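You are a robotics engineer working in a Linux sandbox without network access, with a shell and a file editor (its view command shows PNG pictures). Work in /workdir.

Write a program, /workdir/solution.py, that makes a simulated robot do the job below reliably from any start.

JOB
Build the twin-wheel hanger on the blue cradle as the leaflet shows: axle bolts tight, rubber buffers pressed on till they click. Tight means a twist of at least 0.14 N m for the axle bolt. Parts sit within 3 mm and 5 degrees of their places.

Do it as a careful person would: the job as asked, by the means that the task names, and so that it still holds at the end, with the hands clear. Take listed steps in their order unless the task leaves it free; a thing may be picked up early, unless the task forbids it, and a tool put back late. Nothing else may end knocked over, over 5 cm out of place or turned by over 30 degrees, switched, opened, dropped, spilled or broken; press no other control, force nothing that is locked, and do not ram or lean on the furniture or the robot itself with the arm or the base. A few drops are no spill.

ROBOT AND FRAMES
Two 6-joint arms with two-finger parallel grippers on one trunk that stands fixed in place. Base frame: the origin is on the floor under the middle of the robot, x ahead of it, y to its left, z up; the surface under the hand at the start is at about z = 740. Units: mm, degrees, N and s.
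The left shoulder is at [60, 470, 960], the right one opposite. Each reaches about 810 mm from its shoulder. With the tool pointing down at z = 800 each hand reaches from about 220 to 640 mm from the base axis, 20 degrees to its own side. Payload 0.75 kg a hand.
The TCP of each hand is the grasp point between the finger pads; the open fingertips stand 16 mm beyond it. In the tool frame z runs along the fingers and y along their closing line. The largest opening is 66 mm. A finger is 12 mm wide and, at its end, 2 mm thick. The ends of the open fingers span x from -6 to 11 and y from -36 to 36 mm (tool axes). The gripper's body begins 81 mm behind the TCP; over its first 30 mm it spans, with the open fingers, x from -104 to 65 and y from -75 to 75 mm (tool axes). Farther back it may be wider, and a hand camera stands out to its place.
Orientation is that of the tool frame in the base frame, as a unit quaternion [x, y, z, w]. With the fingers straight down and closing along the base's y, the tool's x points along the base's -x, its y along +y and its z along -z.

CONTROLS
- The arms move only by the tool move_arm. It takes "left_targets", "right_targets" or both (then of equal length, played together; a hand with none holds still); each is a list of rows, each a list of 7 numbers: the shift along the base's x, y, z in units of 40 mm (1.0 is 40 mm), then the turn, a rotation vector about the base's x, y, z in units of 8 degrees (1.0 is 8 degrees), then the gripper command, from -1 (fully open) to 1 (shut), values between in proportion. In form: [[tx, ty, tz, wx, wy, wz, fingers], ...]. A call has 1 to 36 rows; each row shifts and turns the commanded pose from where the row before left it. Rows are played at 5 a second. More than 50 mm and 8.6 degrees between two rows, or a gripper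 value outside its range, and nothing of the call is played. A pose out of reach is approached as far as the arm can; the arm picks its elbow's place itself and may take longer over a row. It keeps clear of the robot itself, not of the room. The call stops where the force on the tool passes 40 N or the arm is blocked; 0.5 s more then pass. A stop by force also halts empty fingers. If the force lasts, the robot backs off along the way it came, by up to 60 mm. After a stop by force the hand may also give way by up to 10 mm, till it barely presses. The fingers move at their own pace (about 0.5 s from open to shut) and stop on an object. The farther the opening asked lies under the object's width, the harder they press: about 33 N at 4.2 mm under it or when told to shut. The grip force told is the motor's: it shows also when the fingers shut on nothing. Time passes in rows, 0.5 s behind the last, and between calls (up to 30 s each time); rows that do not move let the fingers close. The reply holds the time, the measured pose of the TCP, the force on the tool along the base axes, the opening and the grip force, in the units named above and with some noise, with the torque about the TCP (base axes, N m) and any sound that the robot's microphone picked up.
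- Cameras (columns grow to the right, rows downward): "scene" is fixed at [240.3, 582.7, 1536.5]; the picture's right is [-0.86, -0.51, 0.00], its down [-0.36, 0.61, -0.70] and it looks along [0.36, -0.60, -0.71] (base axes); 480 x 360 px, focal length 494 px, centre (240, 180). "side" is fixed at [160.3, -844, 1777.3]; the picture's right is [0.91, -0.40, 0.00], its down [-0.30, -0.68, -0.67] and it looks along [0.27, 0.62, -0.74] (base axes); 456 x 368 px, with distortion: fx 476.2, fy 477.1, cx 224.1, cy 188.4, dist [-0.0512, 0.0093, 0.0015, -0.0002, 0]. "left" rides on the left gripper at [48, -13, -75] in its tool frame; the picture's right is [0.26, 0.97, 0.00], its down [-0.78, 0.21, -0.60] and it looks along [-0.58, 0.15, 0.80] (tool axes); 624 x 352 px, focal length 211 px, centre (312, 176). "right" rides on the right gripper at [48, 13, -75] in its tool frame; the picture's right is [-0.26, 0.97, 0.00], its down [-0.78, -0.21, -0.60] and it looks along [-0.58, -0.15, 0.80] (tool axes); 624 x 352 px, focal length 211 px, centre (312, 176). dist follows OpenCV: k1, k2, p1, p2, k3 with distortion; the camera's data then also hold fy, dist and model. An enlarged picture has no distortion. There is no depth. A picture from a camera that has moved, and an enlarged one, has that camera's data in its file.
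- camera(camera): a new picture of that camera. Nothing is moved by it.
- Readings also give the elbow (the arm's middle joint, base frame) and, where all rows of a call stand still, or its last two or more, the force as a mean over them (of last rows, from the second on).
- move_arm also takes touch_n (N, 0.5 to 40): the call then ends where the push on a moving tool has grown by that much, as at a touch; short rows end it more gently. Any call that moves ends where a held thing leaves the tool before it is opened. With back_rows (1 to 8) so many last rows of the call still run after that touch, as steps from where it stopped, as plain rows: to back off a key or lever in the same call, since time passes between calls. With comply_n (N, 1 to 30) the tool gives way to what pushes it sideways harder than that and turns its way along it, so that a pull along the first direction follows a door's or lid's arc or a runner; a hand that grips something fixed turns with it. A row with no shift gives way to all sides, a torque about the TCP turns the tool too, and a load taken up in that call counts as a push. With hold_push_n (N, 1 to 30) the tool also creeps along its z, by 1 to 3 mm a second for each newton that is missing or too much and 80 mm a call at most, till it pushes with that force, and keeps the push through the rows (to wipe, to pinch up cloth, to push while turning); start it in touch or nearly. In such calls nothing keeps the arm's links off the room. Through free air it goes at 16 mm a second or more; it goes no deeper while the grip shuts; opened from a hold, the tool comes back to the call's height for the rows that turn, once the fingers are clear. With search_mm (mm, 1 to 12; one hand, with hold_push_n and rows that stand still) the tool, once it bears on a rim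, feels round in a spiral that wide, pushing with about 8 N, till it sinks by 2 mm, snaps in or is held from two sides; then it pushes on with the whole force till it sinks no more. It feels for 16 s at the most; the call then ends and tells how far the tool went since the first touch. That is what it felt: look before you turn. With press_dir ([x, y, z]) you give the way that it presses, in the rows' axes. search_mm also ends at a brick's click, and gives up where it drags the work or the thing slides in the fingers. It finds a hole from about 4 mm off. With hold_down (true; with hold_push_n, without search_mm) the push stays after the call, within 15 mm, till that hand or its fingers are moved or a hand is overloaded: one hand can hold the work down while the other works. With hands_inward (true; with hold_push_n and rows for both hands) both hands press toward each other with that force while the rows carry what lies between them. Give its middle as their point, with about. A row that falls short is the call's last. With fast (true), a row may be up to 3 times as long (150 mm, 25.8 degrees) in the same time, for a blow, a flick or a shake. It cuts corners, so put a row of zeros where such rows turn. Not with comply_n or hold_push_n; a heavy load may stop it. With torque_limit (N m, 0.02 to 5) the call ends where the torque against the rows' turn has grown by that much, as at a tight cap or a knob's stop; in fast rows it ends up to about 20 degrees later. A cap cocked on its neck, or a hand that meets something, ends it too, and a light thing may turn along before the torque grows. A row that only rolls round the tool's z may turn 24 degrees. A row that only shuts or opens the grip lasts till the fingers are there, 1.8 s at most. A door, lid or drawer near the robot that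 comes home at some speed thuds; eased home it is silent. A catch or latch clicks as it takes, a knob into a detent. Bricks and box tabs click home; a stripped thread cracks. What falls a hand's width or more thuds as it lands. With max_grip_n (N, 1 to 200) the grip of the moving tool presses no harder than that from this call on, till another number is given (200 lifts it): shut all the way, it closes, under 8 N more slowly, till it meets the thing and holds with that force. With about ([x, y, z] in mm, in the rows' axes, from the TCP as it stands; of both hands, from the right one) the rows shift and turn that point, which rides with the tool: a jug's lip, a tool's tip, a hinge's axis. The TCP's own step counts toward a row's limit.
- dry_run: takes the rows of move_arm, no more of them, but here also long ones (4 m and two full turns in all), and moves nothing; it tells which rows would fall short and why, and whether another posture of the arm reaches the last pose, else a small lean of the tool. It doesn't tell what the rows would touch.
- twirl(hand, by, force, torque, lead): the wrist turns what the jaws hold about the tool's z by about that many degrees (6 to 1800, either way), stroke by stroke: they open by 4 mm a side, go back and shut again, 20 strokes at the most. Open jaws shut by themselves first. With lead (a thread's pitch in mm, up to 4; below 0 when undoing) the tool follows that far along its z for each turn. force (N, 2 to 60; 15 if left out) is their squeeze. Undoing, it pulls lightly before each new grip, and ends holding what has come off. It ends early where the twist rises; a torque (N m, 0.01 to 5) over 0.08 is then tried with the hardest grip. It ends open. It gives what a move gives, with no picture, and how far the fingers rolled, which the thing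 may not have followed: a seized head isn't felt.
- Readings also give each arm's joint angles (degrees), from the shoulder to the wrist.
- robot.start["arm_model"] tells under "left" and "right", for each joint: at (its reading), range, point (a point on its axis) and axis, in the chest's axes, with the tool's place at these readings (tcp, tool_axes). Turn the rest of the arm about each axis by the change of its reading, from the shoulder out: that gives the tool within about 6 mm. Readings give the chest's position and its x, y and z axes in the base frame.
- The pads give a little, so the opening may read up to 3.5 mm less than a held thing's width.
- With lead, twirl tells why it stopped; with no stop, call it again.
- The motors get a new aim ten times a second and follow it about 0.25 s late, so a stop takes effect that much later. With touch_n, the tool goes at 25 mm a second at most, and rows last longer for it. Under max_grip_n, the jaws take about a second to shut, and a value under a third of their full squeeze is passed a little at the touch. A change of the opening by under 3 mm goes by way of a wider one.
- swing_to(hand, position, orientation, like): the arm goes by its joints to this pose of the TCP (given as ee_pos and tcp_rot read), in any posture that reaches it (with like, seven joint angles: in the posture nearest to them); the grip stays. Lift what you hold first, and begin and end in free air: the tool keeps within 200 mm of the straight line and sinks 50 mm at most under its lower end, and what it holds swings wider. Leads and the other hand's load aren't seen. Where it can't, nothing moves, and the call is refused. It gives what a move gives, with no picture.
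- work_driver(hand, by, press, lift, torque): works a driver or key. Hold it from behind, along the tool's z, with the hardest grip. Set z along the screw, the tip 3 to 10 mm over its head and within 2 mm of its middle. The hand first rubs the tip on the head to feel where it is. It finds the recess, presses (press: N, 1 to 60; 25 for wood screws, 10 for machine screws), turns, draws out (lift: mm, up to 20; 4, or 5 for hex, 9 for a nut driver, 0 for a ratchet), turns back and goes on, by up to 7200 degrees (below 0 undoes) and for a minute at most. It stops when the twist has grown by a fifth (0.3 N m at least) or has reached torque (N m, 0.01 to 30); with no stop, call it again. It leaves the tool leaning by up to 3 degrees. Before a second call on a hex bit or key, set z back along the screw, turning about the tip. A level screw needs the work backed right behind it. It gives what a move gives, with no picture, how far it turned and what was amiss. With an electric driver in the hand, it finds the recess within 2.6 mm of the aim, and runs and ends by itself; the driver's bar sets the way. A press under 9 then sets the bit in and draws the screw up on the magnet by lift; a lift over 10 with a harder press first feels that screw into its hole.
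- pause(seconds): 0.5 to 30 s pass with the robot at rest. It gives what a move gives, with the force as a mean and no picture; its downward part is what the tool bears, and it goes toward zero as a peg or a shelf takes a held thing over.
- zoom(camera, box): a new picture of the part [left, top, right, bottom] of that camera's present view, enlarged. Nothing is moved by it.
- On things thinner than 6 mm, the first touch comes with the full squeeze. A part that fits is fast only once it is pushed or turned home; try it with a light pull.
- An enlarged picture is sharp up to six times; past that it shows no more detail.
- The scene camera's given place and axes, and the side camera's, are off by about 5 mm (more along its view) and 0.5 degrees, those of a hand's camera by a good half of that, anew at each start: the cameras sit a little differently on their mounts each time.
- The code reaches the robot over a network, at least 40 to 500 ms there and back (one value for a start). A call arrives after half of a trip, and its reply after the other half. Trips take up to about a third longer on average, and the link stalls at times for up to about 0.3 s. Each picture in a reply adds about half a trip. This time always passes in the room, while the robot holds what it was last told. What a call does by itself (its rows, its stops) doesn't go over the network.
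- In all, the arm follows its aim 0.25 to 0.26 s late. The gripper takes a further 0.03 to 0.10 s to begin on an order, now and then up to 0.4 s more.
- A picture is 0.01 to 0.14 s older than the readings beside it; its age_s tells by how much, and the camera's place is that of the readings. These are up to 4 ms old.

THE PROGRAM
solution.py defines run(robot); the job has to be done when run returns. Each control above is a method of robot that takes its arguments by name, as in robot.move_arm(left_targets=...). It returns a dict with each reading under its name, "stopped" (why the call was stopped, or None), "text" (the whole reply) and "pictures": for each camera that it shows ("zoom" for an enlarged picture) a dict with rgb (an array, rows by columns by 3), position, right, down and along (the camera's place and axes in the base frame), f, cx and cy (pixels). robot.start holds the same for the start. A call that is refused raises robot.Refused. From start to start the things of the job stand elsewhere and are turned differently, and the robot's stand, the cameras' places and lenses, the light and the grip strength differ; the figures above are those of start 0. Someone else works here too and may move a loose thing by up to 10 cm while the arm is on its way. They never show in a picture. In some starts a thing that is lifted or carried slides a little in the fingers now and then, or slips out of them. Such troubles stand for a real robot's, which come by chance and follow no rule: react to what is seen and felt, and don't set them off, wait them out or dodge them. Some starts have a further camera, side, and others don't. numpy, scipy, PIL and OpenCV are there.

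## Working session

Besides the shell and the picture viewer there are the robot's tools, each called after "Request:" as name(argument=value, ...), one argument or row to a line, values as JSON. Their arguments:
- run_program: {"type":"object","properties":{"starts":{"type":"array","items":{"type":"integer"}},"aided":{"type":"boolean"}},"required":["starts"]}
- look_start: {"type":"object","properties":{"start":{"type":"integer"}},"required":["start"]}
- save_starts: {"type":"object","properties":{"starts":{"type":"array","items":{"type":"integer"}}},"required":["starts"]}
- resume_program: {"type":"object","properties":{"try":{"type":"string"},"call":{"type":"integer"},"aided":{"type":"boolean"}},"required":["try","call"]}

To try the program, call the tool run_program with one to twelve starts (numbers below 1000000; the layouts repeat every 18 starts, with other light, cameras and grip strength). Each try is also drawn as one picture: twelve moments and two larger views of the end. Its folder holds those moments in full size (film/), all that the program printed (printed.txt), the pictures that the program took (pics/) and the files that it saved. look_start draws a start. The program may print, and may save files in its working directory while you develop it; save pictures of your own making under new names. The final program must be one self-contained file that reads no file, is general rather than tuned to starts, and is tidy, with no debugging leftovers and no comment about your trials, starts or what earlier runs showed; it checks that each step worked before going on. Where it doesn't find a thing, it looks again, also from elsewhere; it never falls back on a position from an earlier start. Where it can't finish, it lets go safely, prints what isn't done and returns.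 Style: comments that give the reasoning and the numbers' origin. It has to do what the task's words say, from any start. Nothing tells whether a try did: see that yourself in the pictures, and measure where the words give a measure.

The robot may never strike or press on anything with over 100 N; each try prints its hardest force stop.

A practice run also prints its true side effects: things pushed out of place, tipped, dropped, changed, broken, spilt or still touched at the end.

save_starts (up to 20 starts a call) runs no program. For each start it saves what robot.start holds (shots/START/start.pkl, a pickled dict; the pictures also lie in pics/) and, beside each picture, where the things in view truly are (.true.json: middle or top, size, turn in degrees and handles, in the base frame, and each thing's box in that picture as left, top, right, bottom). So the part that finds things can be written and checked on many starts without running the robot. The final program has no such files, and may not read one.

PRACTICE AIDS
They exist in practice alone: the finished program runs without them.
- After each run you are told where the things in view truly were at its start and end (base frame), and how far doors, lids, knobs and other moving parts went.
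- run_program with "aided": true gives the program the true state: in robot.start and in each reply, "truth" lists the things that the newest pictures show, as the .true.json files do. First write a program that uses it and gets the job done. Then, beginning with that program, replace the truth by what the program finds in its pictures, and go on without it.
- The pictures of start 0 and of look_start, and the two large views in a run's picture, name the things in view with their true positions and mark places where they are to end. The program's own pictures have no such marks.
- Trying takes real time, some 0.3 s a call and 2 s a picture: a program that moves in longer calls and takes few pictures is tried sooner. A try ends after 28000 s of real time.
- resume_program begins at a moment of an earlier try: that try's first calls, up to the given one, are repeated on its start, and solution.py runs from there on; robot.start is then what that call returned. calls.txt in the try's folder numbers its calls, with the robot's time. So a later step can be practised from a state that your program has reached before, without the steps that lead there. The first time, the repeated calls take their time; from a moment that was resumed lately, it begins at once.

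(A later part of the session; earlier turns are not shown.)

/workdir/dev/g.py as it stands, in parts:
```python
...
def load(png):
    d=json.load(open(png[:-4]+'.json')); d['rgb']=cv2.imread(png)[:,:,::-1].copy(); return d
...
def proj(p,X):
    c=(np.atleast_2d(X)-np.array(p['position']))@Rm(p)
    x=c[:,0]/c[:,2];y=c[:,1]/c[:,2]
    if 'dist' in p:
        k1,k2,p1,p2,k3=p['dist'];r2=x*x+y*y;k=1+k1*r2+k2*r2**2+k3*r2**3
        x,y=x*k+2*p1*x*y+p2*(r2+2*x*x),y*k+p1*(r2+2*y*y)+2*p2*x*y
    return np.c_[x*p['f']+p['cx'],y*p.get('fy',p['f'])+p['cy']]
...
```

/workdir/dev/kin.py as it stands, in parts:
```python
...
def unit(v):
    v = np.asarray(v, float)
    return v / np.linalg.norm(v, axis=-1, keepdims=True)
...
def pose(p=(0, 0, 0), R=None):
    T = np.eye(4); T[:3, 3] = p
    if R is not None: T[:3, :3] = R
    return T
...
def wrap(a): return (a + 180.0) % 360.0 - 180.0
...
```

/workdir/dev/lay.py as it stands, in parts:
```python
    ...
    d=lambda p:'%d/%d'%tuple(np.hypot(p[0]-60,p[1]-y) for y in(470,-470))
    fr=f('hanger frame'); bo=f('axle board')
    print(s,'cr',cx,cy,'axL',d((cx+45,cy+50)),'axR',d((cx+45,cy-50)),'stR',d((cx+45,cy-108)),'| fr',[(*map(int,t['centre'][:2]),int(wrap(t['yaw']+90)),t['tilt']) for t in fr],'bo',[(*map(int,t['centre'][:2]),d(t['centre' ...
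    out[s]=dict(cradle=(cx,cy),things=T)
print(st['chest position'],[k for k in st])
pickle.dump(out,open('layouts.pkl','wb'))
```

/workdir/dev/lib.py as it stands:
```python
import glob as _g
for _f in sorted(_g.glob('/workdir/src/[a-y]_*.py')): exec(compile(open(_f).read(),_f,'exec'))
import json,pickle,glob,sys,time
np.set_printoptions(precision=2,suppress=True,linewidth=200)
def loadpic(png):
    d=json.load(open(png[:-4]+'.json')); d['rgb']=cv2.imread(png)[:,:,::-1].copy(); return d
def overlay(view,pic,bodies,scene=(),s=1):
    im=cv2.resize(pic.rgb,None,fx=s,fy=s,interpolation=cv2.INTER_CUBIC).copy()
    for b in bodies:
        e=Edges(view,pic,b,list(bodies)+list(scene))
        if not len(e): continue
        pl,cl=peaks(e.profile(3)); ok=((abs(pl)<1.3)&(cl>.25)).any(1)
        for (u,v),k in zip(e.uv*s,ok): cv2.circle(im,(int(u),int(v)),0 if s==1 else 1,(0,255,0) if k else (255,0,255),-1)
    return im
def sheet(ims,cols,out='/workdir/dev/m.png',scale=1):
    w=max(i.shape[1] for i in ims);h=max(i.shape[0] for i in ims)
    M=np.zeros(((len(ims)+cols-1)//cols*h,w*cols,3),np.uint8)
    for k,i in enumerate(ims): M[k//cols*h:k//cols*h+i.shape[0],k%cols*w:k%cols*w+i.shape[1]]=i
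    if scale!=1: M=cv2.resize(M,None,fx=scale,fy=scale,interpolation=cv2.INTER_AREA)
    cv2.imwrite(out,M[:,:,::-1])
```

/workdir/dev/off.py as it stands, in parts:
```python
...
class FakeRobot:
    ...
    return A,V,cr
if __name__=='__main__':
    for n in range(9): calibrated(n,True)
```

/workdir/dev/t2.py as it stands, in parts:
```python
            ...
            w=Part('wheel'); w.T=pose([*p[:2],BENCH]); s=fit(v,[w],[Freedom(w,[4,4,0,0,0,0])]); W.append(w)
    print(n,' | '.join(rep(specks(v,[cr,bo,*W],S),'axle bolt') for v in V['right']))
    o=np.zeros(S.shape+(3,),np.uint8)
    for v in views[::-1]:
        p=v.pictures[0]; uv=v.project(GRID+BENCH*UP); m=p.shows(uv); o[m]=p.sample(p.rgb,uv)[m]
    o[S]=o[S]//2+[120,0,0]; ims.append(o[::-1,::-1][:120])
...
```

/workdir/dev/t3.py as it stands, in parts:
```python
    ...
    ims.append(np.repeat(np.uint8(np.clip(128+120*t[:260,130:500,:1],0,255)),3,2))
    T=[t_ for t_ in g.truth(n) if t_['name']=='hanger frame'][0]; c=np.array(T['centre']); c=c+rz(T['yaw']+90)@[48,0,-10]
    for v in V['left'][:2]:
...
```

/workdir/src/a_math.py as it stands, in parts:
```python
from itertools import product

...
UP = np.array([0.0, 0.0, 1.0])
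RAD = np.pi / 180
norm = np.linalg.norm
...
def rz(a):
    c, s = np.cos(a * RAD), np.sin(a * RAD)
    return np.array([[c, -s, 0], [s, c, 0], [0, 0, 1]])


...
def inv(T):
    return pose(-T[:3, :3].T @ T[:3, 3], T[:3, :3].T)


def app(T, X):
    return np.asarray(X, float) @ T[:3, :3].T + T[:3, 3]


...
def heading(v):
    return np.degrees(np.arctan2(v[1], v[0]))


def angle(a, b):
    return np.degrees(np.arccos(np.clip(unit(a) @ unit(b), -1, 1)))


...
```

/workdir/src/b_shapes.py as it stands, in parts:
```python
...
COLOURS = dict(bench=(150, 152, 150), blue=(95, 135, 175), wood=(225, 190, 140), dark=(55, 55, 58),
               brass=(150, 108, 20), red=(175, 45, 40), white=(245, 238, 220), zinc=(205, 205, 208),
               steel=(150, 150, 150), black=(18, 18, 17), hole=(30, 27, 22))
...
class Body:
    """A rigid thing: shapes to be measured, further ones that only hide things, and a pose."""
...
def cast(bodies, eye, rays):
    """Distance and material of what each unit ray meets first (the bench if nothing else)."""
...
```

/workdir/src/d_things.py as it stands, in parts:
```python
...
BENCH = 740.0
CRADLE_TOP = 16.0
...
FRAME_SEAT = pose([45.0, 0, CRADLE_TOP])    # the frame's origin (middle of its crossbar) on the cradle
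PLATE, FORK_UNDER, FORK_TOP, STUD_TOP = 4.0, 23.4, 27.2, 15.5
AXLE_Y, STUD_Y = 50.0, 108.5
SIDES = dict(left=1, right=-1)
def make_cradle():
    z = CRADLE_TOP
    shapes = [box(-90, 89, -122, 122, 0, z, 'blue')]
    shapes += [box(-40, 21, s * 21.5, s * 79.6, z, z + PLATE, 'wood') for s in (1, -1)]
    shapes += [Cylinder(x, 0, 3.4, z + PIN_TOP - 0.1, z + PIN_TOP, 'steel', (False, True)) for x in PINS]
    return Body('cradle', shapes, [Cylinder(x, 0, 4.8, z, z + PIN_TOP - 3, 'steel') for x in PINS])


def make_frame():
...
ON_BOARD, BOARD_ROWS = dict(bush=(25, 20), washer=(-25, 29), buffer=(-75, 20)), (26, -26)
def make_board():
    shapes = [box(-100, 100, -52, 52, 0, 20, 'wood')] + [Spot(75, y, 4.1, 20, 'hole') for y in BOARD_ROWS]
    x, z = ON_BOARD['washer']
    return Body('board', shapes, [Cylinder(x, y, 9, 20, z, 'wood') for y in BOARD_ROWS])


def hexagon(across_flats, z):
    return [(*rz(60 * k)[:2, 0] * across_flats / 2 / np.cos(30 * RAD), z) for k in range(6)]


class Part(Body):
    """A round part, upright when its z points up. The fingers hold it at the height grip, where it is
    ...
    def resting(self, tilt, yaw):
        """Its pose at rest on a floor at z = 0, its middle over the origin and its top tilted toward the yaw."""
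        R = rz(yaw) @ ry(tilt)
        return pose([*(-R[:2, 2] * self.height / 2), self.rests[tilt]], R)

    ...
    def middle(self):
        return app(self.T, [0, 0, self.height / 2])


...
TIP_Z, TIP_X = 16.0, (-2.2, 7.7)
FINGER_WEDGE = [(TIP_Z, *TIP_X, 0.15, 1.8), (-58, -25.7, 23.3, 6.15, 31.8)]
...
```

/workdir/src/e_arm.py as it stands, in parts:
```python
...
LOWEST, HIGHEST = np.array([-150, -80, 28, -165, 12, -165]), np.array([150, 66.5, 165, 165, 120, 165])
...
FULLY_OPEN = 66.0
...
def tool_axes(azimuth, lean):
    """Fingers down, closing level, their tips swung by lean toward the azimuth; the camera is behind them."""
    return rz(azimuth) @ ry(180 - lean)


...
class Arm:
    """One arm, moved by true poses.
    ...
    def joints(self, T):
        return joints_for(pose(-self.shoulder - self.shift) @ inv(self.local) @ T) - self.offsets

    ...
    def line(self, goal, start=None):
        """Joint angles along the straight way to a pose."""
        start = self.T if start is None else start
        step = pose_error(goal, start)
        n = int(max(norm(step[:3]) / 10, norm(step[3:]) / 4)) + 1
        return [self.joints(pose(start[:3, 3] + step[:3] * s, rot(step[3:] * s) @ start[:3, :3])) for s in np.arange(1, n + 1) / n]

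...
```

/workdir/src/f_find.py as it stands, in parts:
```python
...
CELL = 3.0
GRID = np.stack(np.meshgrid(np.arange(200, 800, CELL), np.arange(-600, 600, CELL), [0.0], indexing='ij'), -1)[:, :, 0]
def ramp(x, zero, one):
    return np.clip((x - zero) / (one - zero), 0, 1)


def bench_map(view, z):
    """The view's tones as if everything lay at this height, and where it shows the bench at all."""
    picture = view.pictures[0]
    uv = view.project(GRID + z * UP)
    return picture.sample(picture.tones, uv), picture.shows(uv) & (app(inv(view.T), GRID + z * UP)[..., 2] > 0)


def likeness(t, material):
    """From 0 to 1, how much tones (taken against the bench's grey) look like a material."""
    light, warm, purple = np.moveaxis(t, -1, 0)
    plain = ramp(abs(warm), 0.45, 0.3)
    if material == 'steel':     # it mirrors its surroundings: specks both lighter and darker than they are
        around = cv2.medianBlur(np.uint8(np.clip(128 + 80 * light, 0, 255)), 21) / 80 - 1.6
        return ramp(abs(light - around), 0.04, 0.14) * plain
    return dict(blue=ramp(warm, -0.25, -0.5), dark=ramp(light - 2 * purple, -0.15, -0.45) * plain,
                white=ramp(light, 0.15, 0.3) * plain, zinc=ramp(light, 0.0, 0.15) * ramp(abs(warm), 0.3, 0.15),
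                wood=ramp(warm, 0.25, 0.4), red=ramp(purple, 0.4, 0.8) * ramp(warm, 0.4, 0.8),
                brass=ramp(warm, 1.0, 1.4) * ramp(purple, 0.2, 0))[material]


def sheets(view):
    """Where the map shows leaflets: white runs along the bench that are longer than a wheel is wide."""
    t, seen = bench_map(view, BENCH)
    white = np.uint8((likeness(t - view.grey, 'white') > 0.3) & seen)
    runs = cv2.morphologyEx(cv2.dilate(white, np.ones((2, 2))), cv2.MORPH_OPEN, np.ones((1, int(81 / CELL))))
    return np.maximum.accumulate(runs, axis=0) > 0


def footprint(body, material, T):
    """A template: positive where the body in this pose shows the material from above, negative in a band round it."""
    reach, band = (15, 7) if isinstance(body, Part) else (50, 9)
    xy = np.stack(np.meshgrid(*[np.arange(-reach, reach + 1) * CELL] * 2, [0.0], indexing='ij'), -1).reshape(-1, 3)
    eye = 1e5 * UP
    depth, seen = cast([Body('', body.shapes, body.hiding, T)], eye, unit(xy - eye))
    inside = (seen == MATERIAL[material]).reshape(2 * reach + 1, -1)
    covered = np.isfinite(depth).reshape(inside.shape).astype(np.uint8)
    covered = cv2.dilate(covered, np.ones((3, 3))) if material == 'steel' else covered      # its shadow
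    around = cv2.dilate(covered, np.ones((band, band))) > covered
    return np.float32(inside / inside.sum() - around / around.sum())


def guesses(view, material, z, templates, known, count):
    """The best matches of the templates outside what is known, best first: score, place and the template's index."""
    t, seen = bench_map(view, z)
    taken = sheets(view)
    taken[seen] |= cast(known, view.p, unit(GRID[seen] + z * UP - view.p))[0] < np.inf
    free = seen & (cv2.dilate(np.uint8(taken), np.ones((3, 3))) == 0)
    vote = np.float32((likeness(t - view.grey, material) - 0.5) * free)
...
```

View /workdir/dev/m.png

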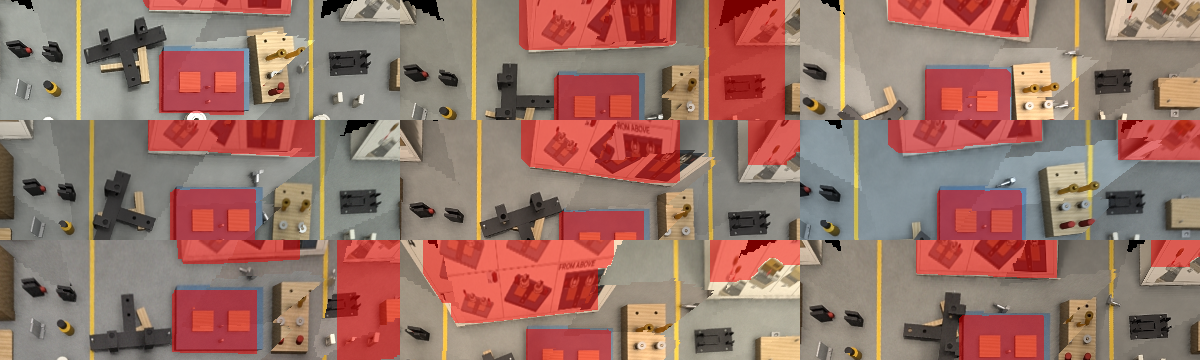

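```bash
cd /workdir/dev; python3 - <<'E'
p='/workdir/src/f_find.py'; s=open(p).read()
i=s.index("def likeness")
s=s[:i]+'''def likeness(t, material):
    """From 0 to 1, how much tones (taken against the bench's grey) look like a material."""
    light, warm, purple = np.moveaxis(t, -1, 0)
    plain = ramp(abs(warm), 0.45, 0.3)
    return dict(blue=ramp(warm, -0.25, -0.5), dark=ramp(light - 2 * purple, -0.15, -0.45) * plain,
                white=ramp(light, 0.15, 0.3) * plain, zinc=ramp(light, -0.05, 0.15) * ramp(abs(warm), 0.3, 0.15),
                wood=ramp(warm, 0.25, 0.4), red=ramp(purple, 0.4, 0.8) * ramp(warm, 0.4, 0.8),
                brass=ramp(warm, 1.0, 1.4) * ramp(purple, 0.2, 0))[material]


def footprint(body, yaw):
    """A template: positive where the body shows its main material from above, negative in a band round it."""
    reach, band = (15, 7) if isinstance(body, Part) else (50, 9)
    xy = np.stack(np.meshgrid(*[np.arange(-reach, reach + 1) * CELL] * 2, [0.0], indexing='ij'), -1).reshape(-1, 3)
    eye = 1e5 * UP
    depth, seen = cast([Body('', body.shapes, body.hiding, pose(R=rz(yaw)))], eye, unit(xy - eye))
    inside = (seen == body.shapes[0].material).reshape(2 * reach + 1, -1)
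    covered = np.isfinite(depth).reshape(inside.shape).astype(np.uint8)
    around = cv2.dilate(covered, np.ones((band, band))) > covered
    return np.float32(inside / inside.sum() - around / around.sum())


def open_map(view, z, known):
    """Tones against the bench's grey, and the cells that are in view and not taken by known things."""
    t, seen = bench_map(view, z)
    taken = np.zeros(seen.shape, np.uint8)
    taken[seen] = cast(known, view.p, unit(GRID[seen] + z * UP - view.p))[0] < np.inf
    return t - view.grey, seen & (cv2.dilate(taken, np.ones((3, 3))) == 0)


def apart(found, distance):
    """The best of the scored places, best first, less those that lie near a better one."""
    best = []
    for guess in sorted(found, key=lambda g: -g[0]):
        if all(norm(guess[1] - other[1]) > distance for other in best):
            best.append(guess)
    return best


def matches(view, body, z, yaws, known):
    """Where the body's footprint matches the map: score (1 at best), place and yaw."""
    t, free = open_map(view, z, known)
    vote = np.float32((likeness(t, list(COLOURS)[body.shapes[0].material]) - 0.5) * free)
    scores = np.array([cv2.filter2D(vote, -1, footprint(body, yaw), borderType=cv2.BORDER_CONSTANT) for yaw in yaws])
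    score = scores.max(0)
    tops = np.argwhere((score == cv2.dilate(score, np.ones((9, 9)))) & (score > 0.35))
    return apart([(score[i, j], GRID[i, j] + z * UP, yaws[scores[:, i, j].argmax()]) for i, j in tops], 20)


def specks(view, known):
    """Steel has no colour of its own. It shows as a speck of light and dark, as big as a bolt, on plain bench."""
    z = BENCH + 8
    t, free = open_map(view, z, known)
    around = cv2.medianBlur(np.uint8(np.clip(128 + 80 * t[..., 0], 0, 255)), 15) / 80 - 1.6
    free &= (abs(t[..., 1]) < 0.4) & (norm(GRID[..., :2] - view.p[:2], axis=-1) < 1.3 * (view.p[2] - z))
    contrast, found = abs(t[..., 0] - around) * free, []
    for level in (0.07, 0.11, 0.17, 0.25):
        mask = cv2.morphologyEx(np.uint8(contrast > level), cv2.MORPH_CLOSE, np.ones((3, 3)))
        mask = cv2.morphologyEx(mask, cv2.MORPH_OPEN, np.ones((2, 2)))
        for contour in cv2.findContours(cv2.dilate(mask, np.ones((3, 3))), cv2.RETR_EXTERNAL, cv2.CHAIN_APPROX_NONE)[0]:
            (j, i), size, _ = cv2.minAreaRect(contour)
            width, length = (np.sort(size) - 1) * CELL
            speck = cv2.drawContours(np.zeros_like(mask), [contour], 0, 1, -1)
            ring = (cv2.dilate(speck, np.ones((7, 7))) > speck) & free
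            if 28 < length < 62 and 9 < width < 38 and ring.any() and -0.6 < np.median(t[ring, 0]) < 0.3:
                alone = 1 - np.sqrt((contrast[ring] ** 2).mean() / (contrast[speck & mask > 0] ** 2).mean())
                found.append((alone * np.exp(-((length - 44) / 14) ** 2 - ((width - 22) / 12) ** 2), GRID[round(i), round(j)] + z * UP, 0))
    return apart([guess for guess in found if guess[0] > 0.15], 25)
'''
open(p,'w').write(s)
E
cat > ../src/g_plan.py <<'E'


# ----------------------------------------------------------------------------------------------
# Choosing an arm and a grip. With the tool upright an arm doesn't reach the axles, so the tool leans.
# ----------------------------------------------------------------------------------------------

FORK_GRIP, FORK_WIDTH = np.array([-6.0, AXLE_Y, FORK_TOP - 2]), 26.0      # near the frame's centre of weight in x
ROOM = 7.0          # each finger's room at the side of a thing that it goes down to
HOVER = 35.0        # the height over a grip or a seat from which the hand looks


def grip_width(thing):
    return thing.width if isinstance(thing, Part) else FORK_WIDTH


def hand_points(opening):
    """Points on the fingers, and on the gripper's body as the task gives it, in the tool's frame."""
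    (z0, *tip), (z1, *root) = FINGER_WEDGE
    fingers = []
    for z in (16, 13, 10, 6, 2, -3, -9, -16, -24, -34, -46, -58):
        x0, x1, y0, y1 = np.add(tip, np.subtract(root, tip) * (z - z0) / (z1 - z0))
        fingers += [(x, s * (y + opening / 2), z) for x in np.linspace(x0, x1, 4) for y in (y0, y1) for s in (1, -1)]
    return np.array(fingers), np.array(list(product(np.linspace(-104, 65, 8), np.linspace(-75, 75, 7), (-81, -111))))


def pad_point(lean, below):
    """The middle of the finger's level chord at the height below over its lowest corner, in the tool's frame."""
    if abs(lean) > 60:
        return np.array([np.mean(TIP_X), 0, TIP_Z - 5])
    down = np.array([np.sin(lean * RAD), np.cos(lean * RAD)])
    (z0, a0, b0, *_), (z1, a1, b1, *_) = FINGER_WEDGE
    corners = np.array([(a1, z1), (a0, z0), (b0, z0), (b1, z1)])
    depth = corners @ down - (corners @ down).max() + below
    ends = [p + (q - p) * d / (d - e) for p, q, d, e in zip(corners, corners[1:], depth, depth[1:]) if (d > 0) != (e > 0)]
    x, z = np.mean(ends, axis=0)
    return np.array([x, 0, z])


def grips(thing, T, lean):
    """The tool's poses, in the thing's frame, that grip it with this lean to its axis, each with a key that
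    is the same for grips that hold it alike. The fingers close along a level line."""
    if not isinstance(thing, Part):
        for side, spin in product((1, -1), (0, 180)):
            R = tool_axes(spin, lean)
            yield (side, spin), pose(FORK_GRIP * [1, side, 1] - R @ pad_point(lean, 7), R)
        return
    lying = abs(T[2, 2]) < 0.7
    pad = pad_point(90 if thing.name == 'bolt' else lean, thing.below)
    for spin in heading(T[2, :2]) + np.array([0, 180]) if lying else np.arange(0, 360, 6):
        R = tool_axes(spin, lean)
        yield None, pose(thing.grip * UP - R @ pad, R)


def raised(T, height):
    return pose(height * UP) @ T


def strain(arm, T):
    """How awkward a tool pose is; infinite if it, or the one over it, is out of reach."""
    q, above = arm.joints(T), arm.joints(raised(T, 70))
    if min(np.minimum(q, above) - LOWEST) < 0 or max(np.maximum(q, above) - HIGHEST) > 0 or T[2, 2] > -0.45:
        return np.inf
    sight = angle(T[:3, :3] @ ([0, 0, 12] - arm.mount[:3, 3]), -UP)        # a flat view tells little about distance
    return ((max(55 - q[2], 0) / 14) ** 2 + (max(28 - q[4], 0) / 10) ** 2 + (q[3] / 70) ** 2 + 0.5 * (q[5] / 160) ** 8
            + (angle(T[:3, 2], -UP) / 35) ** 2 + (sight / 50) ** 4)


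class Room:
    """What the hand has to keep clear of: the bench, the known things and the leaflet.

    The leaflet stands behind the cradle and behind every part, and leans back by 30 degrees or more."""

    def __init__(self, bodies, leaflet):
        self.bodies, self.leaflet = bodies, leaflet

    def gap(self, X, without=None):
        near = [b.gap(X) for b in self.bodies if b is not without and b.T is not None and not b.held]
        height = X[:, 2] - BENCH
        return min(height.min(), ((self.leaflet - X[:, 0]) * np.cos(30 * RAD) + height * np.sin(30 * RAD)).min(), *near)

    def crowding(self, T, opening, thing):
        """A cost for a hand that comes close to other things; infinite if it meets them."""
        fingers, body = (self.gap(app(T, X), thing) for X in hand_points(opening))
        return np.inf if fingers < -2.1 or body < 5 else (max(2.5 - fingers, 0) / 2.5) ** 2 + (max(20 - body, 0) / 10) ** 2

    def easiest(self, arm, poses, opening, thing):
        """The cost of the best of some tool poses, and that pose."""
        best = np.inf, None
        for cost, T in sorted(((strain(arm, T), T) for T in poses), key=lambda pair: pair[0]):
            if cost >= best[0]:
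                break
            cost += self.crowding(T, opening, thing)
            best = (cost, T) if cost < best[0] else best
        return best

    def reaches(self, arms, thing, T):
        """For each arm, lean and kind of grip: the cost and the tool's pose for the thing in this pose."""
        tilt, found = angle(T[:3, 2], UP), {}
        for arm, lean in product(arms, np.arange(-175, 180, 5)):
            if abs(abs(lean) - tilt) <= 60:
                options = list(grips(thing, T, lean))
                for key in {key for key, _ in options}:
                    best = self.easiest(arm, [T @ H for k, H in options if k == key], grip_width(thing) + 2 * ROOM, thing)
                    if best[0] < np.inf:
                        found[arm, lean, key] = best
        return found


def best_carry(here, there):
    """The cheapest grip that serves at both ends: cost, arm, lean and the tool's pose at the first end."""
    return min(((here[k][0] + there[k][0], k[0], k[1], here[k][1]) for k in here if k in there),
               key=lambda carry: carry[0], default=(np.inf, None, None, None))
E
cat > t5.py <<'E'
from off import *
Ls=pickle.load(open('layouts.pkl','rb'))
def setup(n):
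    R=FakeRobot(n); arms=[Arm(R,s) for s in SIDES]; T=Ls[n]['things']
    def f(name):
        r=[]
        for t in T:
            if t['name']==name and not any(norm(np.subtract(t['centre'],q['centre']))<3 for q in r): r.append(t)
        return r
    cr=make_cradle(); cr.T=pose([*Ls[n]['cradle'],BENCH]); fr=make_frame(); t=f('hanger frame')[0]
    fr.T=pose(t['centre'],rz(t['yaw']+90))@pose([48.5,0,-14])
    bo=make_board(); t=(f('axle board') or [dict(centre=[510,-240],yaw=-90)])[0]; bo.T=pose([*t['centre'][:2],BENCH],rz(t['yaw']+90)); P=[]
    for name,(x,z) in ON_BOARD.items():
        for y in BOARD_ROWS: p=Part(name); p.T=bo.T@pose([x,y,z]); P.append(p)
    for t in f('nylon wheel'): p=Part('wheel'); p.T=pose([*t['centre'][:2],BENCH]); P.append(p)
    for t in f('axle bolt'): p=Part('bolt'); p.T=pose([*t['centre'][:2],BENCH])@p.resting(80,t['yaw']-90); P.append(p)
    return arms,cr,fr,bo,P
def d(c): return f"{c[1].side[0]}{c[2]}:{c[0]:.1f}" if c[1] else '--'
if __name__=='__main__':
  for n in map(int,sys.argv[1:]):
    t0=time.time(); arms,cr,fr,bo,P=setup(n); out=[]
    room=Room([cr,fr,bo,*P],max(cr.p[0]+95,max(p.middle[0]+25 for p in P),fr.p[0]+60))
    seat=cr.T@FRAME_SEAT
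    out.append('fr '+d(best_carry(room.reaches(arms,fr,fr.T),room.reaches(arms,fr,seat)))); fr.T=seat
    for name,z in (('wheel',4),('bush',7),('washer',31),('bolt',4),('buffer',6)):
        ps=sorted([p for p in P if p.name==name],key=lambda p:-p.p[1]); o=name[:3]
        for p,s in zip(ps,(1,-1)):
            goal=seat@pose([0,s*(STUD_Y if name=='buffer' else AXLE_Y),z])
            a=room.reaches(arms,p,p.T); b=room.reaches(arms,p,goal); c=best_carry(a,b); o+=' '+d(c)
            if c[0]>6:
                best=(np.inf,)
                for yaw in (range(0,360,45) if name=='bolt' else [0]):
                    S=cr.T@pose([-66,s*55,CRADLE_TOP])@p.resting(min(p.rests),yaw); m=room.reaches(arms,p,S); c1,c2=best_carry(a,m),best_carry(m,b)
                    if c1[0]+c2[0]<best[0]: best=(c1[0]+c2[0],c1,c2)
                o+='('+(d(best[1])+'>'+d(best[2]) if len(best)>1 else '--')+')'
            p.T=goal
        out.append(o)
    print(n,' | '.join(out),round(time.time()-t0),flush=True)
E
export OMP_NUM_THREADS=1 OPENBLAS_NUM_THREADS=1; (python3 t5.py 0 1 2 3 4 5 6 7 8 > a.txt &  python3 t5.py 9 10 11 12 13 14 15 16 17 > b.txt; wait); cat a.txt b.txt
```

```text
0 fr l-35:3.0 | whe l-30:2.2 r-30:2.0 | bus r-50:10.3(r-30:2.0>l-30:2.1) r-30:2.1 | was r-50:8.6(r-30:5.3>l-30:5.3) r-30:2.1 | bol r-50:7.2(r50:2.9>r-50:6.8) r-50:6.2(r75:0.3>r-50:6.2) | buf --(r-30:2.0>l-20:1.1) r-20:1.0 17
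1 fr l-25:1.3 | whe l-20:1.1 r-20:0.9 | bus r-35:3.5 r-20:0.9 | was r-35:3.3 r-20:0.9 | bol r-50:6.3(r65:0.9>r-50:6.1) r-50:6.3(r75:0.2>l-50:6.0) | buf --(r-20:0.9>l-10:0.4) r-10:0.3 17
2 fr l-5:0.4 | whe l-5:0.3 r40:11.1(r-20:1.0>l-20:1.2) | bus l-35:3.0 r-40:4.1 | was l-25:2.0 r-40:3.7 | bol --(r40:4.9>l-55:5.5) --(--) | buf l-20:1.1 r-30:1.9 16
3 fr l-35:3.4 | whe r-30:2.0 r-10:0.4 | bus r-30:1.9 r-10:0.4 | was r-30:1.8 r-10:0.4 | bol --(r-100:1.3>l-55:5.5) --(--) | buf r-35:3.9 r-5:0.2 15
4 fr l-10:0.4 | whe l-10:0.4 r-10:0.3 | bus r-30:1.9 r-10:0.3 | was r-25:1.8 r-10:0.3 | bol r-50:7.1(r-75:0.7>l-55:5.9) --(r-85:0.2>l-50:6.0) | buf r-40:4.4 r-5:0.2 18
5 fr l-10:0.4 | whe l-10:0.4 l-30:2.0 | bus r55:27.0(r-30:2.6>l-10:0.4) r-30:2.1 | was r55:24.5(r-30:5.8>l-10:3.7) r-30:2.0 | bol --(--) r-50:6.3(r70:0.4>r-50:6.1) | buf --(r-30:2.5>l-5:0.2) r-20:0.9 19
6 fr -- | whe l-40:4.0 r-30:2.2 | bus r55:25.9(r-30:2.1>l-30:2.5) r-30:2.2 | was r-50:8.2(r-30:5.3>l-30:5.7) r-30:2.2 | bol --(--) r-50:6.2(r70:0.6>r-50:6.3) | buf --(r-30:2.0>l-25:1.4) r-20:1.1 16
7 fr l-5:0.2 | whe l-10:0.5 r-25:1.7 | bus l-45:5.7 r-25:1.9 | was l-35:2.9 r-25:1.8 | bol l-55:5.4 r-50:7.9(r65:1.2>l-50:5.9) | buf l-25:1.8 r-15:0.6 16
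8 fr l-20:1.0 | whe l-35:3.4 r-20:1.0 | bus r-40:3.8 r-20:1.0 | was r-40:3.6 r-20:0.9 | bol --(--) --(r-100:2.1>l-50:5.9) | buf --(r-20:1.1>l-10:0.3) r-10:0.4 17
9 fr l-10:0.5 | whe l-15:0.5 r-10:0.3 | bus r-25:1.7 r-10:0.3 | was r-25:1.6 r-10:0.3 | bol --(--) --(--) | buf r-35:3.6 r-5:0.2 17
10 fr l-25:1.8 | whe l-25:1.5 r-40:4.1 | bus --(r-40:3.5>l-25:1.5) r-35:3.7 | was --(r-40:6.8>l-25:4.8) r-35:3.4 | bol --(--) --(--) | buf --(r-40:3.5>l-15:0.8) r-30:1.9 16
11 fr l-35:3.4 | whe r-25:1.7 r-10:0.4 | bus r-25:1.8 r-10:0.4 | was r-25:1.7 r-10:0.4 | bol --(--) r-50:6.2(r75:0.2>r-50:6.1) | buf r-35:3.4 r-5:0.2 17
12 fr l0:0.3 | whe l-5:0.2 l-20:1.1 | bus --(r-40:4.4>l-5:0.2) r-35:3.5 | was l-40:4.3 r-35:3.2 | bol --(--) --(r-100:1.5>l-50:6.0) | buf l-35:2.8 r-25:1.5 16
13 fr l-25:1.2 | whe l-20:1.3 r-20:0.9 | bus r-35:3.7 r-20:1.0 | was r-35:3.4 r-20:0.9 | bol --(--) --(--) | buf --(r-20:1.0>l-10:0.4) r-10:0.4 16
14 fr l-5:0.2 | whe l-5:0.2 --(r-30:2.2>l-15:0.5) | bus l-40:3.9 --(r-30:2.3>l-15:0.5) | was l-30:2.2 l-40:4.2 | bol --(--) r55:13.9(r60:2.5>l-50:6.1) | buf l-20:1.3 l-35:2.7 16
15 fr l-5:0.4 | whe l-5:0.2 r-40:4.3 | bus --(r-45:5.1>l-5:0.2) r-35:3.8 | was l45:14.3(l45:17.3>l-5:3.5) r-35:3.5 | bol l-50:6.2(l-85:0.2>l-50:6.1) --(--) | buf l-35:3.3 r-25:1.7 19
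16 fr l-35:3.5 | whe r-30:2.0 r-20:1.2 | bus r-30:2.0 r-15:0.5 | was r-30:1.9 r-15:0.5 | bol --(--) r-50:6.5(r75:0.2>r-50:6.1) | buf r-40:4.2 r-5:0.2 15
17 fr l0:0.3 | whe l-5:0.2 r-20:1.2 | bus l-45:5.2 r-25:1.2 | was l-35:2.9 r-20:1.2 | bol r-50:6.1(r55:1.7>l-55:5.3) --(r-90:0.5>l-50:6.2) | buf l-25:1.7 r-10:0.4 17
```

```bash
cd /workdir/dev; cat > t6.py <<'E'
from t5 import *
ims=[]
for n in range(18):
    arms,cr,fr,bo,P=setup(n); o=[]
    seen=[]
    for t in Ls[n]['things']:
        if t['name']=='axle bolt' and not any(norm(np.subtract(t['centre'],c))<3 for c in seen):
            seen.append(t['centre'])
            p=Part('bolt'); p.T=pose([*t['centre'][:2],BENCH])@p.resting(80,t['yaw']-90)
            head=app(p.T,[0,0,36]); v=head-arms[1].shoulder; X=np.array([head,p.p])
            gc,gb=cr.gap(head[None])-11,bo.gap(head[None])-11
            o.append(f"{t['centre']} t{t['tilt']} D{norm(v[:2]):.0f} tipdir{wrap(t['yaw']+90-heading(v)):.0f} gap cr{gc:.0f}/{cr.gap(p.p[None])-4:.0f} bo{gb:.0f}/{bo.gap(p.p[None])-4:.0f}")
            if min(gc,gb,cr.gap(p.p[None]))<8:
                st=pickle.load(open(f'../shots/{n}/start.pkl','rb')); pp=st['pictures']['side' if 'side' in st['pictures'] else 'scene']; u,w=g.proj(pp,t['centre'])[0].astype(int)
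                im=cv2.resize(np.ascontiguousarray(pp['rgb'][max(w-25,0):w+25,max(u-25,0):u+25]),(200,200),interpolation=cv2.INTER_CUBIC); cv2.putText(im,str(n),(5,20),0,.7,(255,0,0),2); ims.append(im)
    print(n,' | '.join(o))
sheet(ims,6)
E
python3 t6.py
```

```text
0 [581.0, -300.0, 747.0] t80 D542 tipdir-64 gap cr157/189 bo31/65 | [407.0, -231.0, 747.0] t80 D410 tipdir43 gap cr112/85 bo65/60
1 [450.0, -148.0, 747.0] t80 D498 tipdir57 gap cr24/-5 bo17/60 | [343.0, -289.0, 747.0] t80 D338 tipdir100 gap cr161/141 bo36/65
2 [625.0, -208.0, 747.0] t80 D617 tipdir67 gap cr192/163 bo87/59 | [468.0, -179.0, 747.0] t80 D495 tipdir65 gap cr163/135 bo47/19
3 [494.0, -192.0, 747.0] t80 D504 tipdir-39 gap cr6/16 bo23/29 | [608.0, -166.0, 747.0] t80 D641 tipdir163 gap cr36/9 bo58/56
4 [288.0, -139.0, 747.0] t80 D391 tipdir-43 gap cr57/30 bo92/64 | [413.0, -340.0, 747.0] t80 D361 tipdir-4 gap cr205/202 bo62/61
5 [298.0, -187.0, 747.0] t80 D366 tipdir77 gap cr120/106 bo125/149 | [596.0, -17.0, 747.0] t80 D696 tipdir69 gap cr15/11 bo84/126
6 [676.0, -91.0, 747.0] t80 D710 tipdir27 gap cr22/48 bo54/91 | [660.0, -342.0, 747.0] t80 D601 tipdir-29 gap cr201/218 bo55/71
7 [298.0, 16.0, 747.0] t80 D542 tipdir-93 gap cr52/28 bo98/74 | [595.0, -246.0, 747.0] t80 D572 tipdir58 gap cr212/184 bo89/61
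8 [613.0, -331.0, 747.0] t80 D577 tipdir-119 gap cr188/229 bo32/73 | [602.0, 12.0, 747.0] t80 D711 tipdir14 gap cr10/37 bo158/195
9 [341.0, -110.0, 747.0] t80 D467 tipdir-134 gap cr-8/-6 bo108/80 | [584.0, -36.0, 747.0] t80 D687 tipdir-116 gap cr48/64 bo108/79
10 [723.0, -187.0, 747.0] t80 D712 tipdir53 gap cr108/91 bo43/59 | [597.0, -82.0, 747.0] t80 D650 tipdir-29 gap cr-9/-7 bo28/40
11 [349.0, -250.0, 747.0] t80 D366 tipdir-102 gap cr50/88 bo62/52 | [419.0, -195.0, 747.0] t80 D467 tipdir168 gap cr2/24 bo23/15
12 [566.0, -208.0, 747.0] t80 D569 tipdir89 gap cr184/159 bo33/8 | [593.0, -11.0, 747.0] t80 D715 tipdir-143 gap cr12/12 bo65/38
13 [555.0, -147.0, 747.0] t80 D593 tipdir-98 gap cr-3/35 bo43/19 | [595.0, 49.0, 747.0] t80 D759 tipdir-157 gap cr13/6 bo240/214
14 [649.0, -159.0, 747.0] t80 D679 tipdir154 gap cr178/185 bo32/39 | [294.0, -150.0, 747.0] t80 D411 tipdir164 gap cr160/188 bo107/143
15 [418.0, -34.0, 747.0] t80 D553 tipdir-40 gap cr0/-0 bo26/40 | [347.0, 13.0, 747.0] t80 D575 tipdir-157 gap cr40/52 bo91/87
16 [365.0, -407.0, 747.0] t80 D324 tipdir150 gap cr227/222 bo59/62 | [488.0, -181.0, 747.0] t80 D503 tipdir-24 gap cr-1/-1 bo39/52
17 [658.0, -232.0, 747.0] t80 D633 tipdir43 gap cr166/141 bo133/150 | [592.0, -230.0, 747.0] t80 D594 tipdir136 gap cr156/151 bo87/59
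```

View /workdir/dev/m.png

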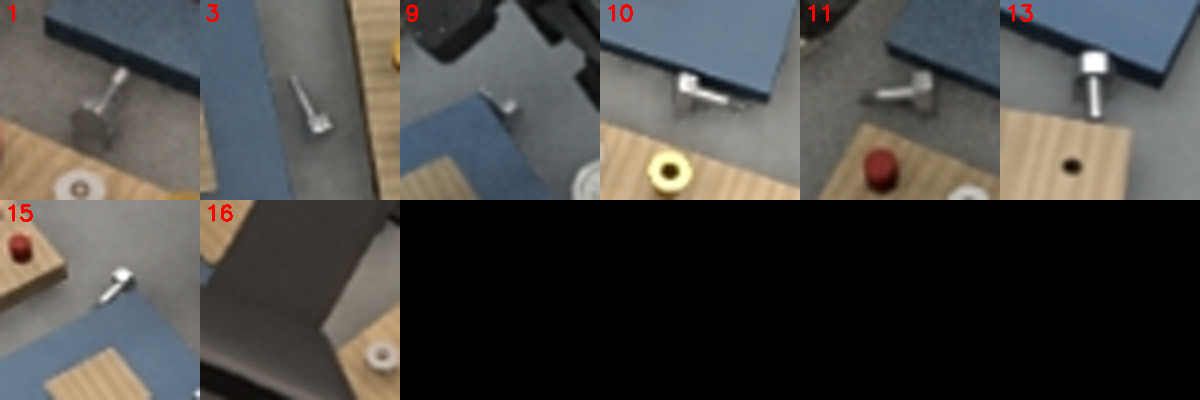

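```bash
cd /workdir/dev; python3 - <<'E'
p='/workdir/src/g_plan.py'; s=open(p).read()
i=s.index("def grip_width"); j=s.index("def hand_points"); s=s[:i]+s[j:]
i=s.index("def grips("); j=s.index("def raised")
s=s[:i]+'''def grips(thing, T):
    """Ways to grip a thing that has this pose: a key, which is the same for grips that hold it alike,
    the width between the fingers and the tool's poses."""
    tilt = angle(T[:3, 2], UP)
    lying = 45 < tilt < 135
    for lean in (lean for lean in range(-175, 180, 5) if abs(abs(lean) - tilt) <= 60):       # against the thing's axis
        if not isinstance(thing, Part):
            for side, spin in product((1, -1), (0, 180)):
                R = tool_axes(spin, lean)
                yield (lean, side, spin), FORK_WIDTH, [T @ pose(FORK_GRIP * [1, side, 1] - R @ pad_point(lean, 7), R)]
            continue
        pad = pad_point(90 if thing.name == 'bolt' else lean, thing.below)
        spins = heading(T[2, :2]) + np.array([0, 180, 12, -12, 192, 168]) if lying else np.arange(0, 360, 6)
        turns = [tool_axes(spin, lean) for spin in spins]
        yield (lean, 'top'), thing.width, [T @ pose(thing.grip * UP - R @ pad, R) for R in turns]
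        if thing.name == 'bolt' and lying and lean % 10 == 0:
            yield (lean, 'shank'), 8.0, [on_floor(T @ pose(18 * UP, R), T, 8.0) for R in turns]
    if thing.name == 'bolt' and lying:
        turns = [tool_axes(heading(T[:3, 2]) + side + skew, lean) for side in (90, -90) for skew in (0, 10, -10) for lean in range(-55, 60, 5)]
        yield (90, 'ends'), thing.height + 2, [on_floor(pose(app(T, [0, 0, 21.5]), R), T, thing.height) for R in turns]


def on_floor(T, bolt, width):
    """The tool's pose with its pads at the place of T, as low as they go beside a lying bolt."""
    floor = bolt[2, 3] - 3.8
    T = pose(T[:3, 3] - T[:3, :3] @ pad_point(90, 0), T[:3, :3])
    return raised(T, floor + 1.5 - app(T, hand_points(width + ROOM)[0])[:, 2].min())


'''+s[j:]
i=s.index("    def crowding")
s=s[:i]+'''    def crowding(self, T, opening, thing):
        """A cost for a hand that comes close to other things; infinite if it meets them."""
        fingers, body = (self.gap(app(T, X), thing) for X in hand_points(opening))
        return np.inf if fingers < -2.1 or body < 5 else (max(2.5 - fingers, 0) / 2) ** 2 + (max(20 - body, 0) / 10) ** 2

    def easiest(self, arm, poses, width, thing):
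        """The best of some tool poses: its cost, the pose and the opening to go down with."""
        best = np.inf, None, None
        for cost, T in sorted(((strain(arm, T) + (T[2, 1] / 0.2) ** 2, T) for T in poses), key=lambda pair: pair[0]):
            for room, dearer in ((ROOM, 0), (3, 1.5)):
                if cost + dearer < best[0]:
                    total = cost + dearer + self.crowding(T, min(width + 2 * room, FULLY_OPEN), thing)
                    best = min(best, (total, T, min(width + 2 * room, FULLY_OPEN)), key=lambda option: option[0])
        return best

    def reaches(self, arms, thing, T, keys=None):
        """For each arm and kind of grip that can hold the thing in this pose, the easiest way to."""
        found = {(arm, key): (*self.easiest(arm, poses, width, thing), width)
                 for key, width, poses in grips(thing, T) for arm in arms if keys is None or (arm, key) in keys}
        return {key: way for key, way in found.items() if way[0] < np.inf}


def best_carry(here, there):
    """The cheapest grip that serves at both ends: its cost, arm and key."""
    return min(((here[k][0] + there[k][0] + 2 * (k[1][1] == 'ends'), *k) for k in here if k in there),
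               key=lambda carry: carry[0], default=(np.inf, None, None))
'''
s=s.replace("def hand_points","@lru_cache\ndef hand_points")
open(p,'w').write(s)
p='/workdir/src/a_math.py'; s=open(p).read()
s=s.replace("from itertools import product","from functools import lru_cache\nfrom itertools import product"); open(p,'w').write(s)
E
cat > t7.py <<'E'
from t5 import *
def d(c): return f"{c[1].side[0]}{c[2][0]}{c[2][1][0]}:{c[0]:.1f}" if c[1] else '--'
for n in map(int,sys.argv[1:]):
    t0=time.time(); arms,cr,fr,bo,P=setup(n); out=[]
    B=[p for p in P if p.name=='bolt']
    # push the cradle off bolts that it overlaps
    for p in B:
        X=app(p.T,np.array(hexagon(19,30.5)+hexagon(19,41.2)+hexagon(7,0)))
        for k in range(30):
            if cr.gap(X)>0.3: break
            l=app(inv(cr.T),p.middle); cr.T[:2,3]-=.5*(np.array([np.sign(l[0]),0]) if abs(l[0])-90>abs(l[1])-122 else np.array([0,np.sign(l[1])]))
    seat=cr.T@FRAME_SEAT; fr.T=seat; W=[]
    for s in (1,-1):
        w=Part('wheel'); w.T=seat@pose([0,s*50,4]); W.append(w)
    room=Room([cr,fr,bo,*W,*B],max(cr.p[0]+95,max(p.middle[0]+30 for p in B)))
    for p,s in zip(sorted(B,key=lambda p:-p.p[1]),(1,-1)):
        goal=seat@pose([0,s*AXLE_Y,4]); a=room.reaches(arms,p,p.T); b=room.reaches(arms,p,goal); c=best_carry(a,b); o=d(c)
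        if c[0]>8:
            best=(np.inf,)
            for yaw in range(0,360,45):
                S=cr.T@pose([-66,s*70,CRADLE_TOP])@p.resting(80,yaw); c2=best_carry(room.reaches(arms,p,S,b),b)
                if c2[0]<best[0]:
                    c1=best_carry(a,room.reaches(arms,p,S,a))
                    if c1[0]+c2[0]<best[0]: best=(c1[0]+c2[0],c1,c2)
            o+='('+(d(best[1])+'>'+d(best[2]) if len(best)>1 else f'-- {len(a)} {len(b)}')+')'
        out.append(f'{p.middle[:2].round()} '+o)
    print(n,' | '.join(out),round(time.time()-t0),flush=True)
E
export OMP_NUM_THREADS=1 OPENBLAS_NUM_THREADS=1; (python3 t7.py 0 1 2 3 4 5 6 7 8 > a.txt &  python3 t7.py 9 10 11 12 13 14 15 16 17 > b.txt; wait); cat a.txt b.txt
```

```text
0 [ 407. -231.] r-50t:7.2 | [ 581. -300.] r-50t:6.2 2
1 [ 450. -148.] r-50t:6.3 | [ 343. -289.] r-50t:6.3 2
2 [ 468. -179.] --(r-35t:18.6>l-55t:5.5) | [ 625. -208.] --(r70t:3.3>r-50t:6.1) 3
3 [ 608. -166.] --(r-100t:1.3>l-55t:5.5) | [ 494. -192.] r-55t:17.5(r-90s:1.7>r-50t:6.2) 4
4 [ 288. -139.] r-50t:7.1 | [ 413. -340.] r-50t:13.7(r-85t:0.2>l-50t:6.0) 3
5 [596. -17.] --(-- 0 28) | [ 298. -187.] r-50t:6.3 2
6 [676. -91.] --(-- 0 19) | [ 660. -342.] r-50t:6.2 2
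7 [298.  16.] l-55t:5.4 | [ 595. -246.] r-50t:6.9 2
8 [602.  12.] --(-- 0 30) | [ 613. -331.] --(r-100t:1.3>l-50t:5.9) 4
9 [584. -36.] --(r90e:6.9>l-55t:5.5) | [ 341. -110.] --(r90e:2.7>l-50t:6.0) 4
10 [597. -82.] --(-- 0 18) | [ 723. -187.] --(-- 0 21) 2
11 [ 419. -195.] --(r-90s:1.5>l-50t:5.9) | [ 349. -250.] r-50t:6.2 3
12 [593. -11.] --(-- 0 25) | [ 566. -208.] --(r-95t:1.2>l-50t:5.9) 3
13 [595.  49.] --(l90e:10.3>l-55t:5.6) | [ 555. -147.] --(r-80s:2.4>l-50t:6.0) 3
14 [ 649. -159.] --(-- 15 25) | [ 294. -150.] r55t:12.8(r55t:1.6>l-50t:6.1) 4
15 [347.  13.] l-50t:6.2 | [418. -34.] --(r90e:3.3>l-50t:5.9) 3
16 [ 488. -181.] --(r90e:3.1>l-50t:5.9) | [ 365. -407.] r-50t:6.5 3
17 [ 658. -232.] r-50t:6.1 | [ 592. -230.] --(r-90t:0.5>l-50t:6.2) 3
```

```bash
cd /workdir/dev; python3 - <<'E'
import pickle
st=pickle.load(open('../shots/0/start.pkl','rb'))
for s in ('left','right'):
    m=st['arm_model'][s]
    print(s,{k:v for k,v in m.items() if k!='joints'})
    for j in m['joints']: print('  ',j)
import numpy as np
print([pickle.load(open(f'../shots/{n}/start.pkl','rb'))['chest position'] for n in range(0,18,3)])
E
```

```text
left {'at': [61.47, 23.52, 0.0, 58.39, 0.05, 99.44, 61.16], 'range': [[-175.0, 175.0], [-104.0, 70.0], [0.0, 0.0], [2.0, 178.0], [-175.0, 175.0], [-105.0, 126.0], [-175.0, 175.0]], 'point': [[60.0, 470.0, -48.1], [60.0, 470.0, 0.0], [60.0, 470.0, 0.0], [143.3, 316.8, 251.3], [237.8, 142.9, 279.4], [285.1, 55.9, 293.5], [283.9, 58.0, 188.8]], 'axis': [[0.0, 0.0, -1.0], [0.8786, 0.4776, 0.0], [0.0, 0.0, 0.0], [0.8786, 0.4776, 0.0], [-0.4729, 0.8698, -0.1406], [0.8786, 0.4775, -0.0009], [0.012, -0.0203, 0.9997]], 'slides': [False, False, False, False, False, False, False], 'tcp': [282.8, 59.9, 93.8], 'tool_axes': [[-0.9999, 0.0047, 0.0113], [0.0049, 0.9998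, 0.0203], [-0.0113, 0.0203, -0.9997]]}Traceback (most recent call last):
  File "<stdin>", line 6, in <module>
KeyError: 'joints'
```

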